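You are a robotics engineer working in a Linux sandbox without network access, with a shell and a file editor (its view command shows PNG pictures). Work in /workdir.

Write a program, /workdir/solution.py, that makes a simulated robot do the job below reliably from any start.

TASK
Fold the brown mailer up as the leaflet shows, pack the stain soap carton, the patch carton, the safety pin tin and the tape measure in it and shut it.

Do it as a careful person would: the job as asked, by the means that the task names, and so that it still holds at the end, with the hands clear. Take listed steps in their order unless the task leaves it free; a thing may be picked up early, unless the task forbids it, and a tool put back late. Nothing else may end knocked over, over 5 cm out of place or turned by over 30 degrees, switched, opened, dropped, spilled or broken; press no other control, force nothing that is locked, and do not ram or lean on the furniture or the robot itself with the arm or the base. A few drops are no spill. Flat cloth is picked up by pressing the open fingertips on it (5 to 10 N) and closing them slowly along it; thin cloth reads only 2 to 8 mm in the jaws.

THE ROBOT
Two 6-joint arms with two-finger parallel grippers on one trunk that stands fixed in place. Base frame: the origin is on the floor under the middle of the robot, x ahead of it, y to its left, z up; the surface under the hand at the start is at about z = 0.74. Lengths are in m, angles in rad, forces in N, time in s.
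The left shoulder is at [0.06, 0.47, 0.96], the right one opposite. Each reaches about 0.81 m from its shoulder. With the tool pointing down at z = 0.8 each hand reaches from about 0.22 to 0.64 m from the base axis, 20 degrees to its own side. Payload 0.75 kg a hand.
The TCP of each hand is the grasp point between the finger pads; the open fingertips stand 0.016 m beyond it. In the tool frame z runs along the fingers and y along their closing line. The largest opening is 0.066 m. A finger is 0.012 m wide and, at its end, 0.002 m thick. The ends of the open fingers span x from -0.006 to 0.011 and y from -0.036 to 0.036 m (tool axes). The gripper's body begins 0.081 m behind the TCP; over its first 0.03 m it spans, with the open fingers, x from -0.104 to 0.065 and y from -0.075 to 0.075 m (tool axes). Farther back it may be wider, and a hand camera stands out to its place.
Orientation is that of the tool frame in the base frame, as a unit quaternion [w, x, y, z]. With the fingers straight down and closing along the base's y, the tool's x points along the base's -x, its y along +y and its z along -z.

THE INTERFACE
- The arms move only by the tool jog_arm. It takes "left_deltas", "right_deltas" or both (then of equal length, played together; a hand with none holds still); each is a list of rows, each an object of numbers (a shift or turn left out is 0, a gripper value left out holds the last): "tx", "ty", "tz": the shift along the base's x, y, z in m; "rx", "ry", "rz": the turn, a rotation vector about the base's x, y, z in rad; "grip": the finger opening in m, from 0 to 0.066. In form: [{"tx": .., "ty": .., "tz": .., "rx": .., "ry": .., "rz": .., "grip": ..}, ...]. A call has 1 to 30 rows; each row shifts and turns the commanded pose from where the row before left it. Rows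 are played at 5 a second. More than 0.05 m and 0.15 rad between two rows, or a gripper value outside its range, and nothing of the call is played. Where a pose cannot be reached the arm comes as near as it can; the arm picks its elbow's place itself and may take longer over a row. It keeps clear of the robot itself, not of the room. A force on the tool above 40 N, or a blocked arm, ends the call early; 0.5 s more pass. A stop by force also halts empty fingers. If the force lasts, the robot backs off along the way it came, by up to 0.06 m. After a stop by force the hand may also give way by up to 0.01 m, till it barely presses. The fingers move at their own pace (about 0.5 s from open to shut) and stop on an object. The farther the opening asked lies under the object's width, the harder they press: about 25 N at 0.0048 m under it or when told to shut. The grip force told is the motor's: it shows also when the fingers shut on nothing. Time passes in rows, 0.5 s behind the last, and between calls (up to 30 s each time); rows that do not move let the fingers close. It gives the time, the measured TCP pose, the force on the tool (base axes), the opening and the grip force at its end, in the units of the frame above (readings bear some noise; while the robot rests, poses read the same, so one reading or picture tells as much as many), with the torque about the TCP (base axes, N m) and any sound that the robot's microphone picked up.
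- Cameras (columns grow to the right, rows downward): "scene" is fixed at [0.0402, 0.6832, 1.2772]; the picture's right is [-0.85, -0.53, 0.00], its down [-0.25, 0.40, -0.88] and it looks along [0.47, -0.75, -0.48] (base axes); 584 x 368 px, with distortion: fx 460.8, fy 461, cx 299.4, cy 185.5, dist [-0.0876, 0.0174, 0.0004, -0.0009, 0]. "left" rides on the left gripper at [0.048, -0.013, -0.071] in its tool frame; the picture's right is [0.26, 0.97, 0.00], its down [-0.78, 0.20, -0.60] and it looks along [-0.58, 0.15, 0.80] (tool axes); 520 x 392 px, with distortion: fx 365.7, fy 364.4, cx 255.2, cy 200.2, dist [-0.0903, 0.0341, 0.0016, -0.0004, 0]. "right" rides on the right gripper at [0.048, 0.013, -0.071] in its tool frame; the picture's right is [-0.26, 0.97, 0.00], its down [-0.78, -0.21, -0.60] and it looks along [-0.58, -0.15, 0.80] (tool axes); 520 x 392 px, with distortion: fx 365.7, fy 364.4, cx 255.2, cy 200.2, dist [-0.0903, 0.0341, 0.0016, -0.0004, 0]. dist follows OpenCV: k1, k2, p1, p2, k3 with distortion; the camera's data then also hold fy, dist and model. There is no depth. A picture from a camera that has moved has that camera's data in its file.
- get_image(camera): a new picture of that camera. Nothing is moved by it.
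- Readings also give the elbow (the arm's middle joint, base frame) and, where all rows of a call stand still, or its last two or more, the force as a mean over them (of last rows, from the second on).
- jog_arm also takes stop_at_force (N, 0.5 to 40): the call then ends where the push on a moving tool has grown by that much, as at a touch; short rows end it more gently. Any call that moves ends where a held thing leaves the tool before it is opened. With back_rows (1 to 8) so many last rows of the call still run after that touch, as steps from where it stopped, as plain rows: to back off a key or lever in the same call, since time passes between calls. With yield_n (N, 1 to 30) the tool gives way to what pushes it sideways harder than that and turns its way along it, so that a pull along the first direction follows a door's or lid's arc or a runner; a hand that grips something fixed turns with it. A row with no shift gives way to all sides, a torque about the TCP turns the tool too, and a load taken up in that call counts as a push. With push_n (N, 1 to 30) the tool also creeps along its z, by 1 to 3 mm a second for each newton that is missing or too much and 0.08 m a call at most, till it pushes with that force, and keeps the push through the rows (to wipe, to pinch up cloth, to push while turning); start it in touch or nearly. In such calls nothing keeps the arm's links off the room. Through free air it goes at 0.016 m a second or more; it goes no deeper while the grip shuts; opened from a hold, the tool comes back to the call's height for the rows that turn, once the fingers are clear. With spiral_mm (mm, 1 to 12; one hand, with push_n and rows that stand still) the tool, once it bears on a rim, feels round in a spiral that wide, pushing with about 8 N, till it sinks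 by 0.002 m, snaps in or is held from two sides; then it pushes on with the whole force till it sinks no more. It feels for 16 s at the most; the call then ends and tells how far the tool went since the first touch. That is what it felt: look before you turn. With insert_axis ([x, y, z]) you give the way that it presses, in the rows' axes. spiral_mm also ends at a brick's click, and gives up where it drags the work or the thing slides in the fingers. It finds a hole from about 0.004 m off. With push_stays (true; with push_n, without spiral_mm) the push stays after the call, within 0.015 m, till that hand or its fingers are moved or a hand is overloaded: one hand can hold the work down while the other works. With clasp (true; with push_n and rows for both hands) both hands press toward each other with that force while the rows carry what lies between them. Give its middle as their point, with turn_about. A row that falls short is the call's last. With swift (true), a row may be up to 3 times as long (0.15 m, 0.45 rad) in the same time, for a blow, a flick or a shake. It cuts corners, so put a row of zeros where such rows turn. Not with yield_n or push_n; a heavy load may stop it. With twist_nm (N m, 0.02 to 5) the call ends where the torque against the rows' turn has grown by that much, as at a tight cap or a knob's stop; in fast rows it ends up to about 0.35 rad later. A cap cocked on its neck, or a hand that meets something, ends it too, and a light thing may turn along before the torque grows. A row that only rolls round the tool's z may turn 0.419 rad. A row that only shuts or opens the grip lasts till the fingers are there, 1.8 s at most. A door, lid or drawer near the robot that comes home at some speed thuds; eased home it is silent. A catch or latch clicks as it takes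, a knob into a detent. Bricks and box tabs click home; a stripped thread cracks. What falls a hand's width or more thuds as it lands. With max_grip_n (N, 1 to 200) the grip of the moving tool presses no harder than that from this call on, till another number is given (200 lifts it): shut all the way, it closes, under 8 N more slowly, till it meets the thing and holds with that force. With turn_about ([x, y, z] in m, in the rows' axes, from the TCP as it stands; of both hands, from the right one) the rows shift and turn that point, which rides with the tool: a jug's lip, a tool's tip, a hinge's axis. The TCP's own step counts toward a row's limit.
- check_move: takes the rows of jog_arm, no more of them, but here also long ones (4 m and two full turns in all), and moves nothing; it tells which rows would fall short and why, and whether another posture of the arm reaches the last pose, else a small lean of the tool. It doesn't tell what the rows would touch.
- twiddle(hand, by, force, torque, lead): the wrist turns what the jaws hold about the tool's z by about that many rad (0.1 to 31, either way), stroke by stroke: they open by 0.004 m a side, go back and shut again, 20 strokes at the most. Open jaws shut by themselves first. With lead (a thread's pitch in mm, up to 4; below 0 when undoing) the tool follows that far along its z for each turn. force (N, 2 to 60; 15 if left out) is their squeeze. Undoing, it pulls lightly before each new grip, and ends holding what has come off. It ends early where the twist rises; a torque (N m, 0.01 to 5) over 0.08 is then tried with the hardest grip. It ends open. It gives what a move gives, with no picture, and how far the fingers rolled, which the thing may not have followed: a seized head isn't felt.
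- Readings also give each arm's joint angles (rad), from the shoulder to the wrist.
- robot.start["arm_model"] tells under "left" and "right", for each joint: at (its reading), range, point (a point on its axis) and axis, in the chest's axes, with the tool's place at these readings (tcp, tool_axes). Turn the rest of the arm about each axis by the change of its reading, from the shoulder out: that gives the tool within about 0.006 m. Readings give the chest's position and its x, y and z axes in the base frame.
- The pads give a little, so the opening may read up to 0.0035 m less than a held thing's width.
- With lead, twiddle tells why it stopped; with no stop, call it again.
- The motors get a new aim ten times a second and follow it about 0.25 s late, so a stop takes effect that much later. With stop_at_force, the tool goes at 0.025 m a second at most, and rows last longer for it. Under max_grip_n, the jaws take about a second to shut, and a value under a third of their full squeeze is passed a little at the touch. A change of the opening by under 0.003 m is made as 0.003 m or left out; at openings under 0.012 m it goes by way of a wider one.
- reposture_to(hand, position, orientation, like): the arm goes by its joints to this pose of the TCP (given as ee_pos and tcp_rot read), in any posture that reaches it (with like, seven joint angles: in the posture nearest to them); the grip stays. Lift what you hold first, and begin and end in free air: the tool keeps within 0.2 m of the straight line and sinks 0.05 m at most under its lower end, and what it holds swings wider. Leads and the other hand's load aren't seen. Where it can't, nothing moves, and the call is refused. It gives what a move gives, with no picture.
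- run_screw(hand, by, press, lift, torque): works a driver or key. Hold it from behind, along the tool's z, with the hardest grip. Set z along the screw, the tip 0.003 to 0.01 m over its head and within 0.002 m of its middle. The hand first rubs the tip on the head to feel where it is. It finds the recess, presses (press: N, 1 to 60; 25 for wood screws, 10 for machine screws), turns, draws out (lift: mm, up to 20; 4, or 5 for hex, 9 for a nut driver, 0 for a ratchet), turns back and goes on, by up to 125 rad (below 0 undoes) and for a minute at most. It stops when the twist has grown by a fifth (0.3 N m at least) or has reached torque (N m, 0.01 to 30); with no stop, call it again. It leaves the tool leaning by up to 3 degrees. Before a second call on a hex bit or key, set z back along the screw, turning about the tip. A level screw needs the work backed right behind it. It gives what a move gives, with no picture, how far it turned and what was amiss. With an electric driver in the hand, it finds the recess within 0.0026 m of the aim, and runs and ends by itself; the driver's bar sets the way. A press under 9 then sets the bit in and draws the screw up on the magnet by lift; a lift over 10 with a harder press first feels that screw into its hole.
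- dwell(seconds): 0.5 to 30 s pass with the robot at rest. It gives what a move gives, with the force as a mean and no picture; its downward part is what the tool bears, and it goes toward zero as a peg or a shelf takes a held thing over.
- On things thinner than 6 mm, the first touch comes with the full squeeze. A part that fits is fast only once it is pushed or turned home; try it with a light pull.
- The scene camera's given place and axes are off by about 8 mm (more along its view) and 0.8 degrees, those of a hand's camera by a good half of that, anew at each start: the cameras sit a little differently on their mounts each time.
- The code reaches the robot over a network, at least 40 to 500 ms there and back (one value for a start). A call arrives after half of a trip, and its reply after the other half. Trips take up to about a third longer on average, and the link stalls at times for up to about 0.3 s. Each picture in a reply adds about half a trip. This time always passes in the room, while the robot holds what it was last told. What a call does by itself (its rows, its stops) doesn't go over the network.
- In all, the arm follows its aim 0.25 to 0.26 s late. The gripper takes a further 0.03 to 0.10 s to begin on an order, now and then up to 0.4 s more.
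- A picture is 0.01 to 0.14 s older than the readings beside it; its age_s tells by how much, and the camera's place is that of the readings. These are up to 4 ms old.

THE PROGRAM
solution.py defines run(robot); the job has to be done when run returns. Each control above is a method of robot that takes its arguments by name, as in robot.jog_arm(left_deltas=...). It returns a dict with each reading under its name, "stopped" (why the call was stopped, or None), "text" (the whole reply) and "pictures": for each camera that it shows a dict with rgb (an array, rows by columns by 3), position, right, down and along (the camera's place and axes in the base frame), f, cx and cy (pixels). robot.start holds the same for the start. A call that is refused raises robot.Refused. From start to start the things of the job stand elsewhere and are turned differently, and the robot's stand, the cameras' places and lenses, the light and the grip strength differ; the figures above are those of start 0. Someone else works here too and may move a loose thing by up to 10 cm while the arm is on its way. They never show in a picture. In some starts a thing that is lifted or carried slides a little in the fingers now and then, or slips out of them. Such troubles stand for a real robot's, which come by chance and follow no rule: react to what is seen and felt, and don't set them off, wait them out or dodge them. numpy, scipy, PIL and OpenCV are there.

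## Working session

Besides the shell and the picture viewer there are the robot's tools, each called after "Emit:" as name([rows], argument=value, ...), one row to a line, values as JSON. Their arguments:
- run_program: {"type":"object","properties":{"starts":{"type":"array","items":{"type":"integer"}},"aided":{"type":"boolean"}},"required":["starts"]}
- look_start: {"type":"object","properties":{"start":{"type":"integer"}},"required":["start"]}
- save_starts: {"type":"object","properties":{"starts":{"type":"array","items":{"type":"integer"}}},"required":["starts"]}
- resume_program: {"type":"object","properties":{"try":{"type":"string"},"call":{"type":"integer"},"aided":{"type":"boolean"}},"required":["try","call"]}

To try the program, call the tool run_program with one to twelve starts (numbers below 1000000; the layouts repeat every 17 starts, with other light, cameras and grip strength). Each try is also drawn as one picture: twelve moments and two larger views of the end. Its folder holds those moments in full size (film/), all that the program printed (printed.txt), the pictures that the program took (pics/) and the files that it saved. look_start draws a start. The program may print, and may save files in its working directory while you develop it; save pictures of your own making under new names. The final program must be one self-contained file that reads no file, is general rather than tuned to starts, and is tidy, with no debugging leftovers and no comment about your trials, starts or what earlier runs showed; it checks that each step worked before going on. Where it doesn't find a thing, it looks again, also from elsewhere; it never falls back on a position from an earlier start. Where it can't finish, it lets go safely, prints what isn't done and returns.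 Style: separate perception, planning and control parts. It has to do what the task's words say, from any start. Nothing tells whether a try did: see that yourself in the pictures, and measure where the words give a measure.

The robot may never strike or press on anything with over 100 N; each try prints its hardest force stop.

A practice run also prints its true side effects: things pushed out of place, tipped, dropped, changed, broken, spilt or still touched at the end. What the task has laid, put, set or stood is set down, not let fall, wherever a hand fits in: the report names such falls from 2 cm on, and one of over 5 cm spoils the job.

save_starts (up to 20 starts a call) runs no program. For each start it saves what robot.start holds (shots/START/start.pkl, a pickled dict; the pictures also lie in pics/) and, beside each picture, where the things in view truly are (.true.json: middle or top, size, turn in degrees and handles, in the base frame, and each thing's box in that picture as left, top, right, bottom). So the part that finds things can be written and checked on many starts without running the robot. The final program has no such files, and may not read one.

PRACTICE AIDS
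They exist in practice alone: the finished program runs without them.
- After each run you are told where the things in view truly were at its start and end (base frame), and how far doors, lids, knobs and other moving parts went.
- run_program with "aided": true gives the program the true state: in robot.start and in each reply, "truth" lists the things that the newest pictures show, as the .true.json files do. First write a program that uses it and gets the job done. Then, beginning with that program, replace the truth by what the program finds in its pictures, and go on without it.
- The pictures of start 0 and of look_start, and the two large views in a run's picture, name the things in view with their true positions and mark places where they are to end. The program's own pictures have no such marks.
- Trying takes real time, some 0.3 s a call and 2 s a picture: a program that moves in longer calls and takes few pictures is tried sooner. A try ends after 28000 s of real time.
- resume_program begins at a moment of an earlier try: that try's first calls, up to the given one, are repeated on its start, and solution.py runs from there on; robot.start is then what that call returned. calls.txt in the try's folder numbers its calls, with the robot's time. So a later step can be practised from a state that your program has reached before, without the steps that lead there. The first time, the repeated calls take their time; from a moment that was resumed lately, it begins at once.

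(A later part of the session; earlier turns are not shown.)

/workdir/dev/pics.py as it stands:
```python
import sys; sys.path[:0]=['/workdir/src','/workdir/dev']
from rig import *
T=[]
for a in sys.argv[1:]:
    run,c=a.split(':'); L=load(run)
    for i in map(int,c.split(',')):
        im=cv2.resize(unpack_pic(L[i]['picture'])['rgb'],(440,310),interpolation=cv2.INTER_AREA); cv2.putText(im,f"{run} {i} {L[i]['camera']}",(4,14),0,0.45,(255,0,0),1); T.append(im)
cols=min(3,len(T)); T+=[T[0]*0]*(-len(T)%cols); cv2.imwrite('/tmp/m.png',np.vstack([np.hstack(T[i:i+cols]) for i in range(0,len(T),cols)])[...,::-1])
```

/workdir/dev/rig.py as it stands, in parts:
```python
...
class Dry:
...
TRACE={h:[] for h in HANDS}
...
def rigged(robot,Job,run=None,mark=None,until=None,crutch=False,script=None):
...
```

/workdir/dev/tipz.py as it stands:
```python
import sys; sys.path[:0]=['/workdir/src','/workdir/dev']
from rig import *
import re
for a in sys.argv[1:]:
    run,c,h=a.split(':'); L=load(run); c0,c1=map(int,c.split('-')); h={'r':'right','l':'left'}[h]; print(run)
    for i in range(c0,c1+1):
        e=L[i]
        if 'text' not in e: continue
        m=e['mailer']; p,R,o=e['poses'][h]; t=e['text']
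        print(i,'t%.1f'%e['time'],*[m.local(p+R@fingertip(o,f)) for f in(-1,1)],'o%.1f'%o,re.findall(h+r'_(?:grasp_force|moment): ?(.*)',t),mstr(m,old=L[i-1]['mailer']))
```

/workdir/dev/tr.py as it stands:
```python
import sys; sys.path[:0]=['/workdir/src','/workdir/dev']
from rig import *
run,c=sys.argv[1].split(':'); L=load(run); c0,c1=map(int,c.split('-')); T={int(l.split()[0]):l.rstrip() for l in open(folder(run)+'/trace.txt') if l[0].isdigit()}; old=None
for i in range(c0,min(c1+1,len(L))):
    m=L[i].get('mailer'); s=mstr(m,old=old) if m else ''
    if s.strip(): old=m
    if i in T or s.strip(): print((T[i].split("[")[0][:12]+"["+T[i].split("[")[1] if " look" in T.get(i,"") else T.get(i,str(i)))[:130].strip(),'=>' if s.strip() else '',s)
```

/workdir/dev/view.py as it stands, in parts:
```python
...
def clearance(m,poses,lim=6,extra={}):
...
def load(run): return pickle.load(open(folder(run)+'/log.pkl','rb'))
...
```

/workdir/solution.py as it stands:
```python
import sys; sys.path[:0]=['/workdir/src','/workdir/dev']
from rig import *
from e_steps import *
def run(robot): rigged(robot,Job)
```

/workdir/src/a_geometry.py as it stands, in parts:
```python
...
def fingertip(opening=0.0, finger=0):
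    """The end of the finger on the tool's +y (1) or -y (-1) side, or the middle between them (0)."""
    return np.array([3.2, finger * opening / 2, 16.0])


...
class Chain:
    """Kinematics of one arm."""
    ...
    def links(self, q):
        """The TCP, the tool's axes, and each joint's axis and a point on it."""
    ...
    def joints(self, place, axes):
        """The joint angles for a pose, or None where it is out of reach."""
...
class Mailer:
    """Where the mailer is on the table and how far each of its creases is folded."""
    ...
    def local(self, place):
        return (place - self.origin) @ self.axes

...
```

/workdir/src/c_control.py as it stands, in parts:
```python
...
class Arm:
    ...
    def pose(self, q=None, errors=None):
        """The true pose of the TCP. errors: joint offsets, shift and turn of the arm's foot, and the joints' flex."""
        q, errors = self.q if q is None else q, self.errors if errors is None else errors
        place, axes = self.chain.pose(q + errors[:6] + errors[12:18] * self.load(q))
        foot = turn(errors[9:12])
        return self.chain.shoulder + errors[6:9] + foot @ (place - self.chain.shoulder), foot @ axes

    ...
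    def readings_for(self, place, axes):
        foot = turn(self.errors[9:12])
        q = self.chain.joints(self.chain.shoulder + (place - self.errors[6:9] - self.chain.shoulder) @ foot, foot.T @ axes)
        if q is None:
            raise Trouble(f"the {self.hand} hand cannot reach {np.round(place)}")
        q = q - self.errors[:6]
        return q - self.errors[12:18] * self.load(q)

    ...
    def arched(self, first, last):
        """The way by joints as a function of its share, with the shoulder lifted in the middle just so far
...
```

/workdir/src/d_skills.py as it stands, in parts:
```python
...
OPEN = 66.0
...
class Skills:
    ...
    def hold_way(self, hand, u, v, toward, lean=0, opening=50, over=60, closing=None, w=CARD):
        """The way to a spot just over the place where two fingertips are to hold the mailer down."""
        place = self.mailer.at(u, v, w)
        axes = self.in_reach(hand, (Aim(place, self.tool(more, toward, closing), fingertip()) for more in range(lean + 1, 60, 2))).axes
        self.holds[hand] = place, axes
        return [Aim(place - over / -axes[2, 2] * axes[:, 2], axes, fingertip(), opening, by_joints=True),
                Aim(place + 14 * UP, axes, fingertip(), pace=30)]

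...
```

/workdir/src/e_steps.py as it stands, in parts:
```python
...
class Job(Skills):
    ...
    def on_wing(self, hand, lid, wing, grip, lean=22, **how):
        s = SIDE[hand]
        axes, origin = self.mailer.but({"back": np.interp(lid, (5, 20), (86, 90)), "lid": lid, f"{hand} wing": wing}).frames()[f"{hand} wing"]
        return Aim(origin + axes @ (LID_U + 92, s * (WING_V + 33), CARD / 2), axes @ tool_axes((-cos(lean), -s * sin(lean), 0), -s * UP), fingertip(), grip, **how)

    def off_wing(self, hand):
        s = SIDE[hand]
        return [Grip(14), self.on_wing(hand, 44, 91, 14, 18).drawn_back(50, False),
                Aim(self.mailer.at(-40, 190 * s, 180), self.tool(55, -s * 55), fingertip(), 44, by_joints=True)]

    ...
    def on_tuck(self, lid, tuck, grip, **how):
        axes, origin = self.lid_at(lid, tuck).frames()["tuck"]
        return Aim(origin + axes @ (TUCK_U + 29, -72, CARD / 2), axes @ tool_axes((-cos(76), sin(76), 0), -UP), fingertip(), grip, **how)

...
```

```bash
cd /workdir && sed -n 40,200p dev/view.py | grep -n "argv" ; python dev/view.py 72.13 227,231; for r in 2 9 11; do grep -A14 "== close_right_side" runs/072_start$r/trace.txt | grep -v look | cut -c1-120 | tail -6; done; python - <<'E'
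import sys; sys.path[:0]=['/workdir/src','/workdir/dev']
from rig import *
L=load('72.13'); print(L[231]['text'][:1500]); print(L[231]['cmd']['left'][1:], )
E
```

```text
68:    L=load(sys.argv[1]); calls=[int(a) for a in sys.argv[2].split(',')]; views=eval(sys.argv[3]) if len(sys.argv)>3 else((200,25),(-90,8))
71:    sheet(st,views,cols=3 if len(views) in(1,3) else 4,size=(400,340),scale=float(sys.argv[4]) if len(sys.argv)>4 else 0.8)
227 l.fing+1~lo:-2 l.fing+1~lt:1 l.fing+1~li:5 r.fing-1~base:6 r.fing+1~base:6 r.fing-1~rfe:1 r.fing+1~rfe:4 r.fing-1~ro:-2 r.fing-1~rt:1 r.fing+1~rt:2 r.fing-1~ri:4 r.fing+1~ri:1
231 l.fing+1~lt:3 l.fing+1~li:-0 r.fing-1~base:5 r.fing+1~base:5 r.fing+1~F:6 r.fing-1~rfe:1 r.fing+1~rfe:4 r.fing-1~ro:-2 r.fing-1~rt:-0 r.fing+1~rt:3 r.fing-1~ri:4 r.fing+1~ri:1
222 scoop_side_ L -37,88,86 e2,1,2 F-3,6,3 o66  
226 slide_to L -40,87,85 e-1,-0,1 F2,-2,-2 o66 | R -22,-104,11 e-0,-4,-1 F-2,-3,1 o8  
230 roll_side_w L -38,83,111 e2,2,-2 F1,2,2 o66  
231 roll_side_w L -23,114,85 e-1,1,-0 F-2,4,1 o0  
235 roll_side_w L -19,97,55 e1,2,0 F-2,3,5 o28  
236 roll_side_w L -20,92,11 e2,2,1 F-3,8,4 o32 g2  
229 scoop_side_ L -36,88,85 e3,1,2 F-3,6,3 o66  
233 slide_to L -38,85,83 e0,-2,-0 F3,-2,-3 o66 | R -23,-104,10 e-1,-3,-2 F-2,-4,2 o8  
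237 roll_side_w L -38,83,109 e2,2,-3 F0,2,2 o66  
238 roll_side_w L -22,114,83 e-0,1,-2 F-2,4,2 o0  
242 roll_side_w L -20,99,53 e1,4,-2 F-2,4,6 o27  
243 roll_side_w L -23,90,11 e-1,-0,1 F-3,7,4 o31  
216 scoop_side_ L -37,88,84 e1,1,1 F-1,5,4 o66  
220 slide_to L -38,85,84 e0,-2,0 F2,-3,-3 o66 | R -21,-105,13 e2,-5,1 F-2,-6,4 o8  
224 roll_side_w L -38,83,110 e2,2,-2 F-2,4,3 o66  
225 roll_side_w L -22,114,84 e0,1,-1 F-3,4,2 o0  
229 roll_side_w L -19,99,54 e1,3,-1 F-2,4,5 o28  
230 roll_side_w L -20,93,10 e2,3,-0 F-4,10,5 o32 g2  
time: 352.3
left_ee_pos: [0.3414, -0.0493, 0.8474]
left_tcp_rot: [0.126, 0.095, 0.85, -0.503]
left_wrist_force: [0.5, 4.7, 2.2]
left_moment: [0.34, -0.02, 0.05]
left_opening: 0.066
left_grasp_force: 0.9
left_joint angles: [0.927, 0.651, 0.0, 1.758, 2.121, 0.532, -1.23]
left_elbow: [0.197, 0.2872, 1.1633]
right_ee_pos: [0.3521, -0.2518, 0.7678]
right_tcp_rot: [0.161, 0.043, 0.986, -0.004]
right_wrist_force: [-0.6, -6.8, -0.1]
right_moment: [0.19, 0.02, 0.01]
right_opening: 0.0084
right_grasp_force: 32.3
right_joint angles: [0.77, 0.382, 0.0, 2.227, -0.667, 0.387, 1.457]
right_elbow: [0.1799, -0.3538, 1.2161]
left joints allow a turn about the tool's z of: [1.745, -4.189]
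chest position: [-0.0001, 0.0001, 0.9601]
chest axes: [[1.0, 0.0, 0.0], [0.0, 1.0, 0.0], [0.0, 0.0, 1.0]]
(array([ 0.9,  0.6,  1.8,  2.1,  0.5, -1.2]), array([ 0.9,  0.7,  1.8,  2.1,  0.5, -1.2]))
```

```bash
cd /workdir && for r in 2 9 11; do a=$(grep "== fold_wings" runs/072_start$r/trace.txt | sed 's/.*call \([0-9]*\).*/\1/'); python dev/tr.py 72.$r:$a-$((a+24)) | grep -v "look\|=> tilt1 $" | grep "=>" | cut -c1-150 ; echo; done; python dev/tr.py 72.6:316-325
```

```text
324 fold_wings L -21,91,111 e0,-1,4 F0,-0,2 o2 | R -19,-92,112 e2,-1,4 F1,-1,4 o2 => @354,-45,0.4 F=89 B=91 L=39 lfe=90 lbe=90 lo=90 lt=81 li=98 lw=91
325 bend_tuck R -120,-137,197 F1,1,1 o44 => rw=87
331 bend_tuck R -38,-74,185 e-1,-2,-0 F-2,-2,2 o2 => T=-1
332 bend_tuck L -154,92,266 F1,-2,0 o44 => T=0 lw=87
338 bend_tuck L -23,100,81 e-1,2,-1 F-2,4,2 o66 => lw=89
340 bend_tuck R -43,-72,138 e-3,0,-1 F-2,0,3 o2 => L=42 T=95
341 bend_tuck R -62,-120,155 e-1,1,-0 F1,0,-3 o30 => L=27 T=50 lw=86 rw=83

331 fold_wings L -18,94,111 e3,2,3 F-0,0,2 o2 | R -16,-91,115 e5,1,8 F2,2,8 o2 => @354,-37,-3.3 F=89 B=91 L=40 lfe=90 lbe=90 lo=90 lt=81 li=99 lw=92 r
332 bend_tuck R -132,-117,222 F1,3,1 o44 => rw=87
339 bend_tuck L -120,117,232 F1,1,2 o44 => @354,-36,-3.0 lw=87
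345 bend_tuck L -20,101,81 e2,3,-1 F-3,5,2 o66 => lw=91
347 bend_tuck R -43,-71,138 e-3,1,-1 F-2,1,3 o2 => L=42 T=94 lw=89
348 bend_tuck R -60,-121,156 e1,-1,0 F1,1,-3 o30 => L=34 rw=86
352 tuck_in R -13,-20,219 e-1,0,0 F-3,-5,-2 o56 => L=32 T=50

321 fold_wings L -18,91,112 e3,-1,4 F1,-0,3 o2 | R -17,-91,112 e4,0,5 F2,-0,5 o2 => @353,-60,0.4 F=89 B=91 L=40 lfe=90 lbe=90 lo=90 lt=81 li=98 lw=91 
322 bend_tuck R -121,-138,192 F0,0,2 o44 => rw=87
329 bend_tuck L -164,82,286 F2,-4,0 o44 => lw=87
335 bend_tuck L -23,100,80 e-1,2,-2 F-3,5,2 o66 => lw=88
337 bend_tuck R -44,-71,137 e-4,1,-1 F-3,-1,3 o2 => L=42 T=94
338 bend_tuck R -61,-119,156 e0,2,1 F2,1,-0 o30 => L=28 T=50 lw=85 rw=83

316 => @355,-60,1.0 F=90 B=89 L=-2 lfe=90 lbe=90 lo=90 lt=81 li=99 lw=95 rfe=90 rbe=90 ro=90 rt=82 ri=97 rw=96
317   look @[367 1.00] d-2,-1,-0.1 dlfe=-6 drfe=-6 drbe=-3  
318 fold_wings L -18,91,112 e3,-0,4 F-1,0,3 o2 | R -17,-92,113 e4,-0,5 F1,-1,5 o2 => @357,-61,1.4 B=91 L=39 lw=91 rw=92
319 bend_tuck R -121,-143,186 F0,1,2 o44 => rw=87
320 bend_tuck R -41,-190,180 e-1,0,0 F1,-0,2 o44  
321 bend_tuck R -41,-130,203 e-0,0,1 F-2,-1,1 o44  
324   look @[442 0.98] dlfe=-6 dlt=-3  
325 bend_tuck R -38,-73,184 e0,-1,-0 F-3,-3,1 o2 => @357,-61,2.0 
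```

```bash
cd /workdir && python dev/tipz.py 72.13:207-232:r | cut -c1-130; python dev/tipz.py 72.13:222-232:l 72.2:222-231:l| cut -c1-150; python dev/tipz.py 72.2:205-226:r | cut -c1-130; python dev/pics.py 72.13:228,229,233,234
```

```text
72.13
207 t329.1 [ -20.3 -104.7   14.3] [-20.4 -96.   14.3] o8.7 ['[-0.11, 0.03, -0.13]', '12.5'] @389,-192,-1.2 tilt1 lfe=85 lbe=85 ro=
211 t331.7 [ -19.3 -104.7    7.3] [-19.4 -95.4   7.3] o9.3 ['[-0.07, 0.02, -0.01]', '14.8'] @388,-192,-1.6 lfe=84 lbe=82 rt=81 ri=
212 t333.4 [ -19.4 -104.2    9. ] [-19.6 -95.5   9. ] o8.7 ['[-0.07, 0.03, -0.03]', '13.3'] tilt1 lfe=85 lbe=83
213 t335.4 [ -19.8 -104.2   10.9] [-19.9 -95.5  10.9] o8.7 ['[-0.13, 0.05, -0.08]', '12.5'] @388,-191,-1.3 tilt1 L=5 lfe=86 lbe=85
214 t336.2 [ -19.8 -104.7   12.4] [-19.8 -96.   12.4] o8.7 ['[-0.11, 0.03, -0.08]', '12.8'] @378,-198,-0.8 tilt1 lt=1
218 t341.0 [ -20.1 -104.6   12.4] [-20.1 -95.9  12.4] o8.7 ['[-0.14, 0.09, -0.04]', '12.5'] tilt1 L=4 lt=-0
222 t343.0 [ -20.  -104.3   12.4] [-20.  -95.6  12.4] o8.7 ['[-0.11, 0.04, -0.09]', '12.9'] tilt1 
223 t347.7 [ -19.6 -102.5   12.5] [-19.5 -94.1  12.5] o8.4 ['[0.18, 0.1, 0.14]', '33.0'] @379,-206,-0.6 tilt3 B=88 lfe=89 lbe=88 l
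227 t349.9 [ -19.6 -103.1   11.6] [-19.6 -94.7  11.6] o8.4 ['[0.23, 0.0, 0.07]', '32.6'] @374,-150,-0.7 tilt2 L=5 lo=79 li=15
231 t352.3 [ -19.6 -102.6   10.8] [-19.7 -94.2  10.7] o8.4 ['[0.19, 0.02, 0.01]', '32.3'] @376,-154,-1.8 tilt2 L=4 lfe=90 lo=90 lt
232 t358.9 [ -19.4 -104.9    7.4] [-20.2 -95.9   7.1] o9.0 ['[0.08, -0.14, -0.46]', '33.0'] @393,-171,-9.2 L=5 lfe=104 lt=-2 li=-4
72.13
222 t343.0 [-43.4 186.7  40. ] [-33.2 239.7   3. ] o65.4 ['[-0.02, 0.04, -0.07]', '0.1'] tilt1 
223 t347.7 [-45.9  73.7 108. ] [-32.5 114.5  57.8] o66.0 ['[0.09, -0.13, 0.07]', '1.5'] @379,-206,-0.6 tilt3 B=88 lfe=89 lbe=88 lo=76 lt=-1 li=18
227 t349.9 [-46.1  71.4 106.2] [-33.2 112.1  56.3] o65.7 ['[0.11, 0.0, 0.07]', '2.1'] @374,-150,-0.7 tilt2 L=5 lo=79 li=15
231 t352.3 [-39.4  73.1 136.2] [-25.2 102.3  78.7] o66.0 ['[0.34, -0.02, 0.05]', '0.9'] @376,-154,-1.8 tilt2 L=4 lfe=90 lo=90 lt=2 li=12
232 t358.9 [-35.9 135.9 106.9] [-35.6 137.8 104.9] o2.8 ['[-0.05, 0.52, 0.11]', '33.1'] @393,-171,-9.2 L=5 lfe=104 lt=-2 li=-44
72.2
222 t331.3 [-44.8  70.3 111. ] [-32.2 110.9  60.4] o66.1 ['[0.08, -0.06, 0.09]', '0.7'] @380,-207,-0.2 tilt1 F=89 B=88 lfe=89 lbe=89 lo=83 lt=1
226 t333.1 [-45.2  69.6 109.7] [-31.9 109.8  59.4] o65.7 ['[0.07, 0.01, 0.05]', '0.1'] @374,-148,-0.1 tilt1 
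230 t335.3 [-44.7  68.6 139.3] [-29.5  96.7  81.9] o65.7 ['[0.19, 0.0, 0.04]', '0.1'] @375,-149,-0.3 tilt1 lfe=90 lo=90 lt=7 li=26
231 t337.5 [-20.6 111.6  84.6] [-20.6 111.6  84.6] o0.0 ['[-0.01, -0.02, -0.09]', '25.6'] @374,-147,-0.0 tilt1 lfe=89 lo=81 lt=3 li=22
72.2
206 t313.3 [ -21.2 -103.8   14. ] [-21.3 -95.8  14. ] o8.0 ['[-0.18, -0.03, -0.11]', '33.1'] @390,-188,-2.3 tilt1 lfe=79 lbe=78 ro
210 t316.2 [ -20.8 -104.1    4.2] [-20.8 -95.    4.3] o9.1 ['[0.04, 0.04, -0.06]', '6.0'] lfe=78 lbe=76 rt=81 ri=99
211 t317.6 [ -21.3 -104.6    7.7] [-21.3 -95.5   7.7] o9.1 ['[-0.17, 0.35, -0.19]', '5.5'] tilt1 lbe=78
212 t319.6 [ -21.2 -104.6    9.4] [-21.2 -95.5   9.5] o9.1 ['[-0.04, 0.04, -0.05]', '5.3'] @391,-189,-1.9 tilt1 B=89 lfe=82 lbe=82
213 t320.9 [ -21.3 -104.2   10. ] [-21.2 -95.8  10. ] o8.4 ['[-0.08, 0.06, -0.01]', '32.8'] @378,-201,0.5 tilt1 
217 t325.3 [ -21.3 -104.2   10.2] [-21.3 -95.8  10.2] o8.4 ['[-0.1, 0.02, -0.05]', '33.1'] tilt1 
221 t327.1 [ -21.4 -104.    10.1] [-21.4 -95.6  10.1] o8.4 ['[-0.08, 0.06, -0.02]', '33.0'] tilt1 
222 t331.3 [ -21.7 -104.3    9.6] [-21.7 -95.9   9.6] o8.4 ['[-0.05, 0.04, 0.06]', '32.7'] @380,-207,-0.2 tilt1 F=89 B=88 lfe=89 l
226 t333.1 [ -20.8 -104.6   11.4] [-20.8 -96.2  11.4] o8.4 ['[-0.08, 0.0, 0.1]', '33.0'] @374,-148,-0.1 tilt1 
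```

View /tmp/m.png

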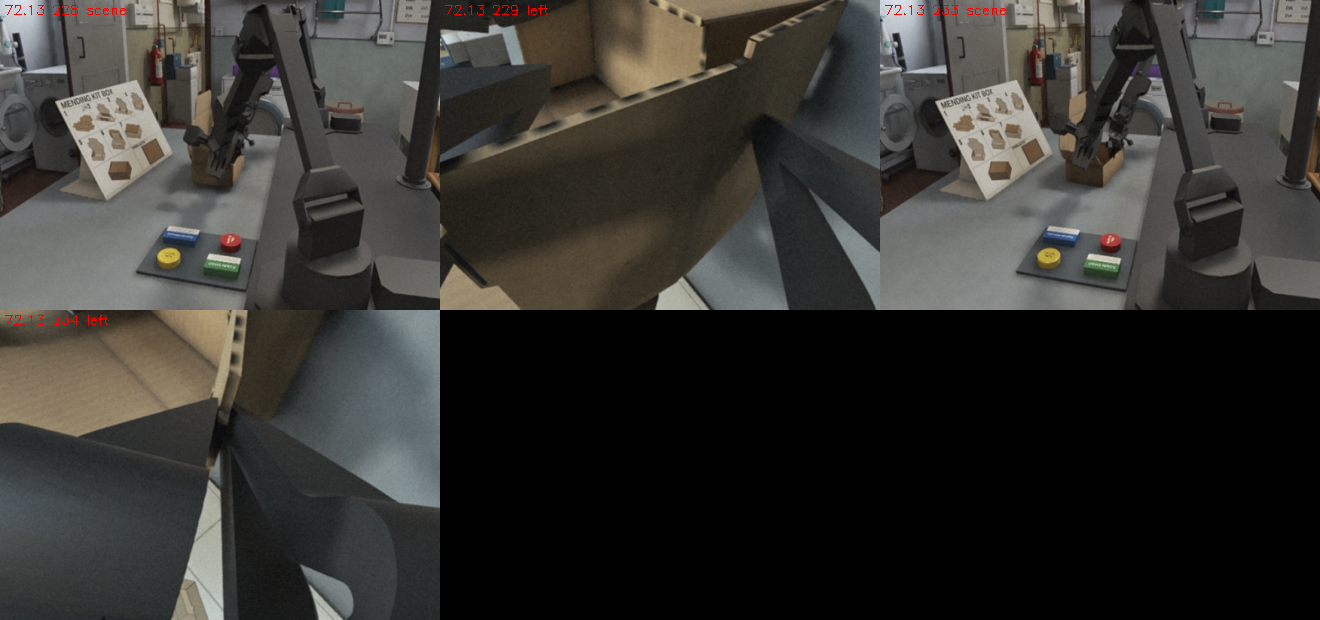

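```bash
cd /workdir && cat > dev/sweep.py <<'E'
import sys; sys.path[:0]=['/workdir/src','/workdir/dev']
from rig import *
run,c0,c1,h,z=sys.argv[1:6]; L=load(run); c0,c1=int(c0),int(c1); m=L[c1-1]['mailer']
a=Arm(h,pickle.load(open('shots/0/start.pkl','rb'))); mk=[v for v in L[0]['marks'].values()][0]; a.errors=mk[1]['arms'][h]['errors']
q0,q1=L[c0]['cmd'][h][1],L[c1]['cmd'][h][1]; p,R=a.pose(q0); t=p+R@fingertip(); t[2]=max(t[2],740+float(z)); q0=a.readings_for(t-R@fingertip(),R)
np.set_printoptions(precision=2); print(q0,q1); way=a.arched(q0,q1); np.set_printoptions(precision=0)
for s in np.linspace(0,1,11):
    p,R=a.pose(way(s)); print(m.local(p+R@fingertip()),{k:round(v) for k,v in clearance(m,{h:(p,R,56),OTHER[h]:L[c1]['poses'][OTHER[h]]},15).items() if k[0]==h[0]})
E
python dev/sweep.py 72.5 334 338 right 230; python dev/sweep.py 72.9 348 352 right 230
```

```text
[ 0.42  0.13  2.69  2.23  1.36 -1.49] [ 0.79  0.34  1.43  0.31  1.23 -0.83]
[ -61. -120.  230.] {}
[-80. -92. 237.] {}
[-98. -71. 239.] {}
[-112.  -58.  235.] {}
[-122.  -49.  228.] {}
[-123.  -45.  219.] {}
[-116.  -42.  210.] {'r.fing-1~T': 14}
[-100.  -39.  203.] {'r.fing-1~T': 7}
[-76. -35. 201.] {'r.fing-1~T': 4}
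[-46. -29. 205.] {'r.fing-1~T': 14}
[-12. -20. 219.] {}
[ 0.58  0.13  2.67  2.39  1.34 -1.51] [ 0.85  0.4   1.34  0.3   1.27 -0.73]
[ -61. -124.  230.] {}
[-82. -92. 242.] {}
[-104.  -69.  247.] {}
[-122.  -54.  246.] {}
[-134.  -45.  240.] {}
[-137.  -41.  230.] {}
[-130.  -39.  219.] {}
[-113.  -36.  209.] {}
[-86. -33. 205.] {}
[-52. -28. 207.] {}
[-13. -21. 219.] {}
```

```bash
cd /workdir && cat dev/dryall.py dev/dry.py; cat > dev/margins.py <<'E'
import sys; sys.path[:0]=['/workdir/src','/workdir/dev']
from rig import *
import rig as R_, e_steps, io, contextlib
R_.swept=lambda *a:(TRACE['left'].clear(),TRACE['right'].clear(),'')[2]
worst={}
orig=Arm.servo
def servo(a,q,*x):
    st=[f for f in traceback.extract_stack() if f.filename.split('/')[-1] in('e_steps.py','d_skills.py') and f.name not in('move','approach')]
    if st:
        key=(st[0].name,st[-1].lineno,a.hand[0]); lo,hi=Chain.RANGE.T; mg=np.minimum(q-lo,hi-q)
        for name,v,lim in (('q2',mg[1],.12),('q3',mg[2],.15),('q4',mg[3],.35),('q5',mg[4],.15),('sing',abs(q[4]),.25),('q6',mg[5],.35),('str',(603-np.linalg.norm(a.chain.links(q)[3][3]-a.chain.shoulder))/100,.13)):
            if v<lim and v<worst.get(key+(name,),(9,))[0]: worst[key+(name,)]=(round(float(v),2),N)
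    return orig(a,q,*x)
Arm.servo=servo
for N in map(int,sys.argv[1].split(',')):
    o=io.StringIO()
    with contextlib.redirect_stdout(o): rigged(Dry(N),e_steps.Job)
    if 'done' not in o.getvalue()[-10:]: print(N,o.getvalue()[-300:])
for k,v in worst.items(): print(*k,*v)
E
timeout 550 python dev/margins.py 0,6,10,13
```

```text
import subprocess,sys,re,collections
from concurrent.futures import ThreadPoolExecutor
L=[int(a) for a in sys.argv[1:]] or range(17)
def go(n): return subprocess.run(['python3','dev/dry.py',str(n)],capture_output=True,text=True).stdout
hits=collections.defaultdict(dict)
for n,o in zip(L,ThreadPoolExecutor(2).map(go,L)):
    for l in o.split('\n'):
        m=re.match(r'(\d+) (\w+)',l)
        if m:
            for c,d in re.findall(r'([lr]\.\S+~\w+):(-?\d+)@',l):
                if 'fing' in c and c.split('~')[1] not in('beam','hand','leaflet','goods'): continue
                h=hits[m[2],c]; h[n]=min(h.get(n,99),int(d))
    if not o.strip().endswith('done'): print(n,[l for l in o.split('\n') if l.startswith('==')][-1][:40],re.findall(r'in (\w+)\n',o),o.strip().split('\n')[-1])
    else: print(n,'ok',re.findall(r't=(\d+)',o)[-1],end='; ')
print()
for (w,c),h in hits.items(): print(w,c,(f'ALL {min(h.values())}' if len(h)>len(L)*0.6 else h))
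import sys; sys.path[:0]=['/workdir','/workdir/dev']
from rig import *
from e_steps import Job
n=int(sys.argv[1]); rigged(Dry(n),Job)
if len(sys.argv)>2:
    L=pickle.load(open('/tmp/dry.pkl','rb')); views=eval(sys.argv[3]) if len(sys.argv)>3 else((200,30),(-80,10))
    sheet([(f'{i}',L[i]['mailer'],L[i]['poses']) for i in map(int,sys.argv[2].split(','))],views,cols=4,size=(380,320),scale=0.6)
raise_lid 72 l q2 0.08 10
crease_front_wall 82 l q2 0.05 10
crease_front_wall 85 l q2 0.05 10
overfold_front_wall 115 r q6 0.28 13
overfold_front_wall 116 r q6 0.31 0
fold_right_ears 136 r q6 0.03 0
fold_right_ears 137 r q6 0.07 13
fold_right_ears 138 r q6 0.29 0
fold_left_ears 136 l q2 0.01 10
fold_left_ears 137 l q2 0.0 10
close_right_side 241 r sing 0.23 13
close_right_side 242 r sing 0.14 10
close_left_side 206 l sing 0.2 6
close_left_side 207 l sing 0.17 6
close_left_side 209 l sing 0.16 0
close_left_side 238 l sing 0.24 13
close_left_side 241 l sing 0.17 0
bend_tuck 422 l q4 0.05 6
bend_tuck 422 l sing 0.18 10
bend_tuck 422 l q6 0.03 6
bend_tuck 424 l q4 0.11 6
bend_tuck 424 l sing 0.19 10
bend_tuck 424 l q6 0.16 6
raise_lid 75 l q2 0.09 10
overfold_front_wall 115 l sing 0.25 10
overfold_front_wall 115 l q2 0.02 10
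fold_left_ears 156 l q2 0.03 10
fold_left_ears 156 l sing 0.24 10
fold_left_ears 137 l sing 0.15 10
fold_left_ears 138 l q2 0.03 10
fold_left_ears 138 l sing 0.21 10
close_right_side 164 l q2 0.11 10
close_right_side 166 l q2 0.05 10
close_right_side 269 l q2 0.03 10
close_right_side 252 r sing 0.21 10
close_left_side 275 r sing 0.17 10
pack 364 l q2 0.09 10
pack 365 l q2 0.11 10
__init__ 24 r str 0.11 13
pack 340 l sing 0.25 13
pack 343 l sing 0.22 13
pack 346 l sing 0.23 13
```

```bash
cd /workdir && python - <<'E'
import sys; sys.path[:0]=['/workdir/src','/workdir/dev']
from rig import *
from e_steps import *
s=pickle.load(open('shots/0/start.pkl','rb')); print([j['range'] for j in s['arm_model']['left']['joints']] if 'joints' in s['arm_model']['left'] else s['arm_model']['left'])
np.set_printoptions(precision=2)
j=Job(Dry(0)); Chain.RANGE=Chain.RANGE+[-.2,.2]
for x,y,yaw in ((354,-45,0),(357,-61,2),(354,-37,-3.3),(354,-110,0),(365,-110,5),(345,-45,5)):
    j.mailer=Mailer(x,y,yaw); print(x,y,yaw)
    for h in HANDS:
        A=[j.on_wing(h,2,0,0),j.on_wing(h,2,96,0),j.on_wing(h,44,91,0,18)]+j.off_wing(h)[1:]+(j.hold_way("left", -22, 98, -90, 36, OPEN, closing=180, w=68)[:1] if h=='left' else [j.on_tuck(40,0,44)])
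        print(' ',h[0],*[j.hands[h].chain.joints(a.place,a.axes)[3:] for a in A])
E
```

```text
{'at': [0.87127, 0.10926, 0.00017, 1.31004, 0.0007, 1.74114, 0.86987], 'range': [[-3.05433, 3.05433], [-1.81514, 1.22173], [0.0, 0.0], [0.03491, 3.10669], [-3.05433, 3.05433], [-1.8326, 2.19911], [-3.05433, 3.05433]], 'point': [[0.06, 0.47, -0.0481], [0.06, 0.47, 0.0], [0.06, 0.47, 0.0], [0.1192, 0.3997, 0.2917], [0.2465, 0.2484, 0.3219], [0.3101, 0.1728, 0.337], [0.3088, 0.1742, 0.2323]], 'axis': [[0.0, 0.0, -1.0], [0.7652, 0.6438, 0.0], [0.0, 0.0, 0.0], [0.7652, 0.6438, 0.0], [-0.6365, 0.7564, -0.1509], [0.7652, 0.6438, -0.0007], [0.0127, -0.014, 0.9998]], 'slides': [False, False, False, False, False, False, False], 'tcp': [0.3077, 0.1755, 0.1373], 'tool_axes': [[-0.9999, 0.0006, 0.0119], [0.0008, 0.9999, 0.014], [-0.0119, 0.014, -0.9998]]}
354 -45 0
  l [ 0.36  1.06 -1.02] [-0.34  1.19  1.23] [-1.34  1.1   2.28] [-1.26  1.18  2.26] [ 2.78  0.21 -2.84] [0.92 0.6  1.58]
  r [ 0.41  1.02 -1.22] [-0.36  1.    1.19] [-1.48  1.04  2.5 ] [-1.35  1.12  2.46] [ 1.99  0.38 -2.27] [ 2.17  1.1  -0.34]
357 -61 2
  l [ 0.35  1.05 -0.95] [-0.34  1.25  1.27] [-1.28  1.15  2.23] [-1.21  1.23  2.21] [-3.04  0.2   3.05] [0.9  0.56 1.67]
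  r [ 0.42  1.05 -1.29] [-0.35  0.97  1.12] [-1.57  1.    2.55] [-1.43  1.07  2.5 ] [ 1.79  0.49 -2.19] [ 2.05  1.15 -0.3 ]
354 -37 -3.3
  l [ 0.37  1.1  -1.09] [-0.33  1.15  1.16] [-1.41  1.04  2.32] [-1.32  1.12  2.3 ] [ 2.29  0.28 -2.46] [0.91 0.67 1.51]
  r [ 0.4   0.97 -1.15] [-0.36  1.04  1.26] [-1.39  1.09  2.46] [-1.28  1.17  2.42] [ 2.36  0.26 -2.51] [ 2.31  1.07 -0.39]
354 -110 0
  l [ 0.32  1.15 -0.87] [-0.33  1.41  1.22] [-1.25  1.17  2.11] [-1.19  1.25  2.1 ] [-2.88  0.17  2.91] [0.82 0.58 1.79]
  r [ 0.43  1.02 -1.38] [-0.36  0.9   1.11] [-1.61  1.01  2.66] [-1.44  1.08  2.58] [ 1.59  0.62 -2.12] [ 1.96  1.21 -0.34]
365 -110 5
  l [ 0.3   1.09 -0.79] [-0.34  1.46  1.29] [-1.19  1.25  2.08] [-1.14  1.34  2.07] [-2.27  0.23  2.41] [0.79 0.51 1.9 ]
  r [ 0.42  1.1  -1.45] [-0.33  0.88  0.97] [-1.79  0.94  2.69] [-1.61  1.    2.61] [ 1.5   0.74 -2.16] [ 1.8   1.25 -0.26]
345 -45 5
  l [ 0.35  0.97 -0.92] [-0.35  1.22  1.35] [-1.24  1.2   2.27] [-1.17  1.29  2.25] [-2.55  0.24  2.66] [0.95 0.49 1.67]
  r [ 0.41  1.07 -1.29] [-0.34  0.97  1.1 ] [-1.59  0.98  2.54] [-1.45  1.06  2.49] [ 1.78  0.5  -2.19] [ 2.03  1.14 -0.28]
```

```bash
cd /workdir && sed -n 1,300p src/b_perception.py
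```

```text
from a_geometry import *


# =====================================================================================================
# Perception: models of the mailer, the fingers and the goods are laid over the pictures' edges.
# =====================================================================================================

CARD_WARMTH, CARD_REDNESS = 0.45, 0.185
COARSE = 4
CAMERAS = ("scene", "left", "right")


def blurred(image, width):
    return cv2.GaussianBlur(image, (0, 0), width)


def sample(image, pixels):
    pixels = np.atleast_2d(pixels.astype("f4").T).T.reshape(len(pixels), -1, 2)
    return cv2.remap(image, pixels, None, cv2.INTER_LINEAR, borderValue=np.nan).squeeze()


def tints(rgb):
    """log(red / blue) and log(red / green), which hardly change with the light's strength."""
    logs = np.log(rgb + 2)
    return logs[..., 0] - logs[..., 2], logs[..., 0] - logs[..., 1]


def white_balance(picture):
    """The gains that make the table grey, from a picture that shows mostly table and card."""
    rgb = blurred(picture["rgb"].astype("f4"), 2)[::4, ::4]
    warmth, redness = tints(rgb[rgb.mean(2) > 80])
    casts = np.arange(-0.25, 0.21, 0.01)
    cast = max(casts, key=lambda cast: sum(np.exp(-((warmth - cast - step) / 0.04) ** 2).sum() for step in (0, CARD_WARMTH)))
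    card = warmth - cast > CARD_WARMTH / 2
    near = np.abs(warmth - cast - CARD_WARMTH * card) < 0.06
    return np.exp([0, np.median((redness - CARD_REDNESS * card)[near]), cast]).astype("f4")


class View:
    """A picture without its lens's distortion, with the camera's place and axes (right, down, along)."""

    def __init__(self, picture, gains, place, axes, doubt):
        self.focal, self.centre = np.array([picture["f"], picture.get("fy", picture["f"])]), np.array([picture["cx"], picture["cy"]])
        lens = np.vstack([np.c_[np.diag(self.focal), self.centre], UP])
        self.rgb = blurred(cv2.undistort(picture["rgb"], lens, np.array(picture.get("dist", np.zeros(5)))).astype("f4") * gains, 0.8)
        self.place, self.axes, self.doubt = place, axes, np.repeat([doubt[0], doubt[1] * DEG], 3)
        self.shape = self.rgb.shape[:2]
        warmth, redness = tints(blurred(self.rgb, 0.8))
        off = np.hypot((warmth - np.clip(warmth, CARD_WARMTH, 0.62)) / 0.2, (redness - 0.42 * warmth) / 0.075)
        self.card = np.clip(3 - 3 * off, -1, 1)
        self.card[(self.rgb.max(2) < 62) & (self.card < 0.5)] = 0
        self.hidden = np.zeros(self.shape, "f4")
        self.hide([])

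    def hide(self, parts):
        """Leaves out what may be covered by these convex parts of the robot."""
        for corners in parts:
            if ((corners - self.place) @ self.axes[:, 2]).min() > 0:
                cv2.fillConvexPoly(self.hidden, cv2.convexHull(self.pixels(corners).astype("i4")), 1)
        self.hidden = cv2.dilate(self.hidden, np.ones((5, 5), "u1"))
        self.evidence = cv2.resize(self.card * (1 - self.hidden), None, fx=1 / COARSE, fy=1 / COARSE, interpolation=cv2.INTER_AREA)

    def nudged(self, nudge):
        view = copy.copy(self)
        view.place, view.axes = self.place + nudge[:3], turn(nudge[3:]) @ self.axes
        return view

    def pixels(self, points):
        seen = (points - self.place) @ self.axes
        return self.centre + self.focal * seen[..., :2] / np.maximum(seen[..., 2:], 12)

    def silhouette(self, polygons, shrink=1, hull=False):
        mask = np.zeros((self.shape[0] // shrink, self.shape[1] // shrink), "u1")
        corners = np.round(16 * ((self.pixels(np.vstack(polygons)) + 0.5) / shrink - 0.5)).astype("i4")
        for polygon in np.split(corners, np.cumsum([len(polygon) for polygon in polygons[:-1]])):
            cv2.fillPoly(mask, [cv2.convexHull(polygon) if hull else polygon], 1, shift=4)
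        return mask

    def across(self, points, tangents, outward):
        """For points on edges: their pixels, the edges' outward normals there, and how many pixels they
        move along those for each mm in space."""
        pixels = self.pixels(points)
        slopes = np.stack([self.pixels(points + step) - pixels for step in np.eye(3) / 10], 1) * 10
        along = np.einsum("ni,nij->nj", tangents, slopes)
        normals = along[:, ::-1] * (1, -1) / (np.linalg.norm(along, axis=1, keepdims=True) + 1e-9)
        slopes = np.einsum("nij,nj->ni", slopes, normals)
        sign = np.sign((slopes * outward).sum(1, keepdims=True))
        return pixels, sign * normals, sign * slopes

    def edge_offsets(self, signal, pixels, normals, reach, inside=None):
        """How far along each normal the signal falls most steeply; NaN where it doesn't fall."""
        steps = np.arange(-reach - 3, reach + 3.1, 0.5)
        lines = pixels[:, None] + steps[:, None] * normals[:, None]
        values = sample(signal, lines).reshape(len(pixels), -1)
        falls = (values[:, 4:-8] - values[:, 8:-4]) / (values[:, 2:-10] + 25)
        merit = falls * (1 - 0.4 * np.abs(steps[6:-6]) / reach)
        if inside is not None:
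            within = sample(inside, lines).reshape(len(pixels), -1)
            merit *= (within[:, :-12] > 0.2) & (within[:, 12:] < 0.1) & (sample(self.hidden, lines[:, 6:-6]).reshape(len(pixels), -1) < 0.5)
        best = np.clip(np.nan_to_num(merit).argmax(1), 1, merit.shape[1] - 2)
        before, peak, after = np.take_along_axis(values[:, 4:-8] - values[:, 8:-4], best[:, None] + (-1, 0, 1), 1).T
        offsets = steps[6:-6][best] + np.clip(0.25 * (before - after) / np.minimum(before - 2 * peak + after, -1e-6), -0.5, 0.5)
        return np.where(merit[np.arange(len(best)), best] > 0.08, offsets, np.nan)


def climb(score, start, steps, rounds=3):
    """Pattern search for the best score, with steps that are halved from round to round."""
    best, top = np.array(start, float), score(start)
    for moves in np.diag(steps)[np.nonzero(steps)] / 2.0 ** np.arange(rounds)[:, None, None]:
        for _ in range(12):
            before = top
            for move in np.r_[moves, -moves]:
                value = score(best + move)
                if value > top:
                    best, top = best + move, value
            if top == before:
                break
    return best


def refine(views, measure, reaches, start=(), prior=(), doubts=()):
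    """Robust Gauss-Newton for a model's state and a nudge of each camera. measure(view, state, reach) gives
    edge points, their offsets and slopes, and the offsets' columns for the state."""
    size, state = len(start), np.r_[start, np.zeros(6 * len(views))]
    prior, weights = np.r_[prior, state[size:]], np.concatenate([doubts] + [view.doubt for view in views]) ** -2.0
    for reach in reaches:
        matrix, vector = np.diag(weights), weights * (prior - state)
        for first, view in zip(range(size, len(state), 6), views):
            view = view.nudged(state[first:first + 6])
            points, offsets, slopes, columns = measure(view, state[:size], reach)
            rows = np.zeros((len(points), len(state)))
            rows[:, :size], rows[:, first:first + 6] = columns, -np.c_[slopes, np.cross(points - view.place, slopes)]
            rows, offsets = rows[np.isfinite(offsets)], offsets[np.isfinite(offsets)]
            trust = 0.4 / (1 + (offsets / (0.3 * reach)) ** 2)
            matrix, vector = matrix + rows.T @ (trust[:, None] * rows), vector + rows.T @ (trust * offsets)
        state = state + np.linalg.solve(matrix, vector)
    return state[:size], state[size:].reshape(-1, 6), np.linalg.inv(matrix)


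# ----- the mailer

def rim_samples():
    """Points along both edges of each panel's rim, with the edge's direction and its two faces' normals."""
    rows, panels = [], []
    for index, (_, _, _, outline) in enumerate(PANELS.values()):
        sense = np.sign(cv2.contourArea(outline.astype("f4"), True))
        for a, b in zip(outline, np.roll(outline, -1, 0)):
            count, along = int(np.linalg.norm(b - a) / 5), unit(np.r_[b - a, 0])
            for share in (np.arange(count) + 0.5) / max(count, 1):
                rows += [((*(a + share * (b - a)), w), along, sense * cross(along, UP), face * UP) for w, face in ((0, -1), (CARD, 1))]
                panels += [index, index]
    return np.array(rows), np.array(panels)


def swung_by(panel):
    return [] if panel == "base" else [panel] + swung_by(PANELS[panel][0])


RIM, RIM_PANEL = rim_samples()
SWUNG = np.array([[crease in swung_by(panel) for crease in CREASES] for panel in PANELS])


def faces(frames, levels=(CARD / 2,)):
    return [PANELS[name][3] @ axes[:, :2].T + origin + w * axes[:, 2] for name, (axes, origin) in frames.items() for w in levels]


def overlap(views, polygons):
    """How much more card than other things the views show where the polygons would be."""
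    return sum(view.evidence[view.silhouette(polygons, COARSE) > 0].sum() for view in views)


def mailer_edges(view, state, reach):
    """The measure for the mailer: its outline against whatever is not card."""
    mailer = Mailer.of(state)
    frames = mailer.frames()
    axes, origins = (np.array(some) for some in zip(*frames.values()))
    points, tangents, rim, face = np.einsum("nij,nkj->kni", axes[RIM_PANEL], RIM)
    points = points + origins[RIM_PANEL]
    sight = view.place - points
    pixels, normals, slopes = view.across(points, tangents, rim + face)
    covered = view.silhouette(faces(frames, (0, CARD))) + view.hidden
    clear = (sample(covered, pixels + 2.2 * normals) < 0.3) & (sample(covered, pixels + 4 * normals) < 0.3)
    clear &= ((sight * rim).sum(1) * (sight * face).sum(1) < 0) & (sight @ view.axes[:, 2] < -40)
    clear &= np.linalg.norm(np.cross(sight, tangents), axis=1) > 0.25 * np.linalg.norm(sight, axis=1)
    clear &= sample(np.abs(view.card), pixels - 3 * normals) > 0.1
    if not clear.any():
        return np.zeros((0, 3)), np.zeros(0), np.zeros((0, 3)), np.zeros((0, len(state)))
    points, slopes = points[clear], slopes[clear]
    offsets = view.edge_offsets(view.rgb[..., 0] - view.rgb[..., 2], pixels[clear], normals[clear], reach, view.card)
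    hinges = np.array([(frames[name][0] @ PANELS[name][2], frames[name][0] @ PANELS[name][1] + frames[name][1]) for name in CREASES])
    moments = np.cross(points, slopes)
    swings = moments @ hinges[:, 0].T + slopes @ np.cross(hinges[:, 1], hinges[:, 0]).T
    yaw = moments[:, 2] + slopes @ cross(mailer.origin, UP)
    return points, offsets, slopes, np.c_[slopes[:, :2], DEG * yaw, DEG * swings * SWUNG[RIM_PANEL[clear]]]


def agreement(views, nudges, state):
    """How many points of the mailer's outline should show in the views, and the share of them that does."""
    offsets = np.concatenate([mailer_edges(view.nudged(nudge), state, 3)[1] for view, nudge in zip(views, nudges)])
    return len(offsets), np.sum(np.abs(offsets) < 1.5) / max(len(offsets), 1)


def search_table(views, mailer, reach, swing):
    """The best place and turn for the mailer, as it is folded, within a reach and a swing of where it was."""
    polygons = faces(Mailer(0, 0, 0, mailer.folds).frames())
    corners, cuts = np.vstack(polygons), np.cumsum([len(polygon) for polygon in polygons[:-1]])

    def score(pose):
        return overlap(views, np.split(corners @ turn(UP * pose[2] * DEG).T + (*pose[:2], 0), cuts))
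    shifts = np.linspace(-reach, reach, 2 * round(reach / 35) + 1)
    poses = sorted(mailer.state[:3] + block(shifts, shifts, np.linspace(-swing, swing, 2 * round(swing / 15) + 1)), key=score)
    return Mailer(*max((climb(score, pose, (16, 16, 8), 4) for pose in poses[-4:]), key=score), mailer.folds)


def fit_mailer(views, mailer, doubts):
    """The mailer's state that suits both the views and what was expected, its doubts, and the agreement."""
    def score(state):
        return overlap(views, faces(Mailer.of(state).frames())) - 4 * (((state - mailer.state) / doubts) ** 2).sum()
    state = mailer.state
    for index in 3 + np.nonzero(doubts[3:] > 4)[0]:
        state = max(state + np.outer(np.linspace(-3, 3, 13), np.eye(len(state))[index] * doubts[index]), key=score)
    state = climb(score, state, doubts * (doubts > 2.5), 2)
    state, nudges, spread = refine(views, mailer_edges, (12, 12, 8, 8, 5, 5, 3, 3, 2.5), state, mailer.state, doubts)
    return Mailer.of(state), np.sqrt(np.diag(spread)[:len(state)]), agreement(views, nudges, state)


def track_mailer(views, mailer, doubts):
    """As fit_mailer, but where the outline doesn't agree, the mailer is also looked for round about."""
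    found = fit_mailer(views, mailer, doubts)
    if found[2][1] < 0.6:
        other = fit_mailer(views, search_table(views, mailer, 105, 30), np.r_[8, 8, 4, doubts[3:]])
        if other[2][1] > found[2][1] + 0.1 and np.prod(other[2]) > np.prod(found[2]):
            return other
    return found


# ----- the goods

# log(red / green) and log(blue / green) of each one's paint, as a complex number.
PAINTS = {"patch carton": -0.45 + 0.46j, "stain soap carton": -0.38 - 0.39j, "safety pin tin": 0.95 - 0.05j, "tape measure": 0.13 - 0.88j}


def likeness(view, name):
    """1 where a view shows the paint of one of the goods, -1 where it doesn't, 0 where it can't tell."""
    warmth, redness = tints(view.rgb)
    ratio = (redness + 1j * (redness - warmth)) / PAINTS[name]
    like = np.clip(np.minimum((ratio.real - 0.3) / 0.2, (0.33 * ratio.real - np.abs(ratio.imag)) / 0.06), -1, 1)
    return like * (view.rgb.max(2) > np.where(like > 0, 25, 45)) * (1 - view.hidden)


def painted(view, good):
    """The pixels where a good would show its paint: all over, but for the white half of a carton's top."""
    mask = view.silhouette([good.corners()], hull=True)
    return mask & ~view.silhouette([good.white_half()]) if good.is_carton else mask


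def paint_patches(view, like, level):
    """The places at a level of those patches of paint that have about the size of a good and are over the table."""
    _, _, stats, middles = cv2.connectedComponentsWithStats(cv2.morphologyEx((like > 0).astype("u1"), cv2.MORPH_CLOSE, np.ones((5, 5), "u1")))
    for area, middle in zip(stats[1:, cv2.CC_STAT_AREA], middles[1:]):
        ray = view.axes @ np.r_[(middle - view.centre) / view.focal, 1]
        depth = (level - view.place[2]) / min(ray[2], -1e-3)
        place = view.place + depth * ray
        if 500 < area * (depth / view.focal[0]) ** 2 < 5500 and 100 < place[0] < 650 and abs(place[1]) < 650:
            yield place


def find_good(view, name, level, near=False):
    """Where a view shows a good that lies flat at about a level, or None. From near, its size tells its true level."""
    like, swing = likeness(view, name), "carton" in name

    def good(pose):
        return Good(name, pose[:3], pose[3]).with_paint_at(pose[:3])

    def score(pose):
        return cv2.sumElems(like * painted(view, good(pose)))[0]

    def whiteness(pose):
        return cv2.mean(view.rgb.min(2), view.silhouette([good(pose).white_half()]))[0]
    poses = [np.r_[place, yaw] for place in paint_patches(view, like, level + GOODS[name][2]) for yaw in range(0, 360, 15 if swing else 360)]
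    if not poses:
        return None
    pose = climb(score, max(poses, key=score), (4, 4, 0, 8 * swing), 2)
    pose = climb(score, max(pose, pose + (0, 0, 0, 180 * swing), key=whiteness), (4, 4, 0, 4 * swing), 3)
    if near:
        sight = np.r_[(view.place - pose[:3]) / (view.place[2] - pose[2]), 0]
        pose = max((climb(score, pose + rise * sight, (1, 1, 0, 1.5 * swing), 2) for rise in range(-10, 11, 2)), key=score)
    shown, outline = like[painted(view, good(pose)) > 0], cv2.convexHull(view.pixels(good(pose).corners()).astype("f4"))
    whole = np.sum(view.silhouette([good(pose).corners()], hull=True) * (1 - view.hidden)) > 0.75 * cv2.contourArea(outline)
    return good(pose) if whole and np.sum(shown > 0) > 0.5 * len(shown) else None


# ----- calibration

def camera_mount(hand, errors=np.zeros(6)):
    s = SIDE[hand]
    axes = Rotation.from_euler("ZYZ", (165.12 * s, 36.63, -90), degrees=True).as_matrix()
    return np.array([48.0, -12.7 * s, -70.7]) + errors[:3], turn(errors[3:]) @ axes
```

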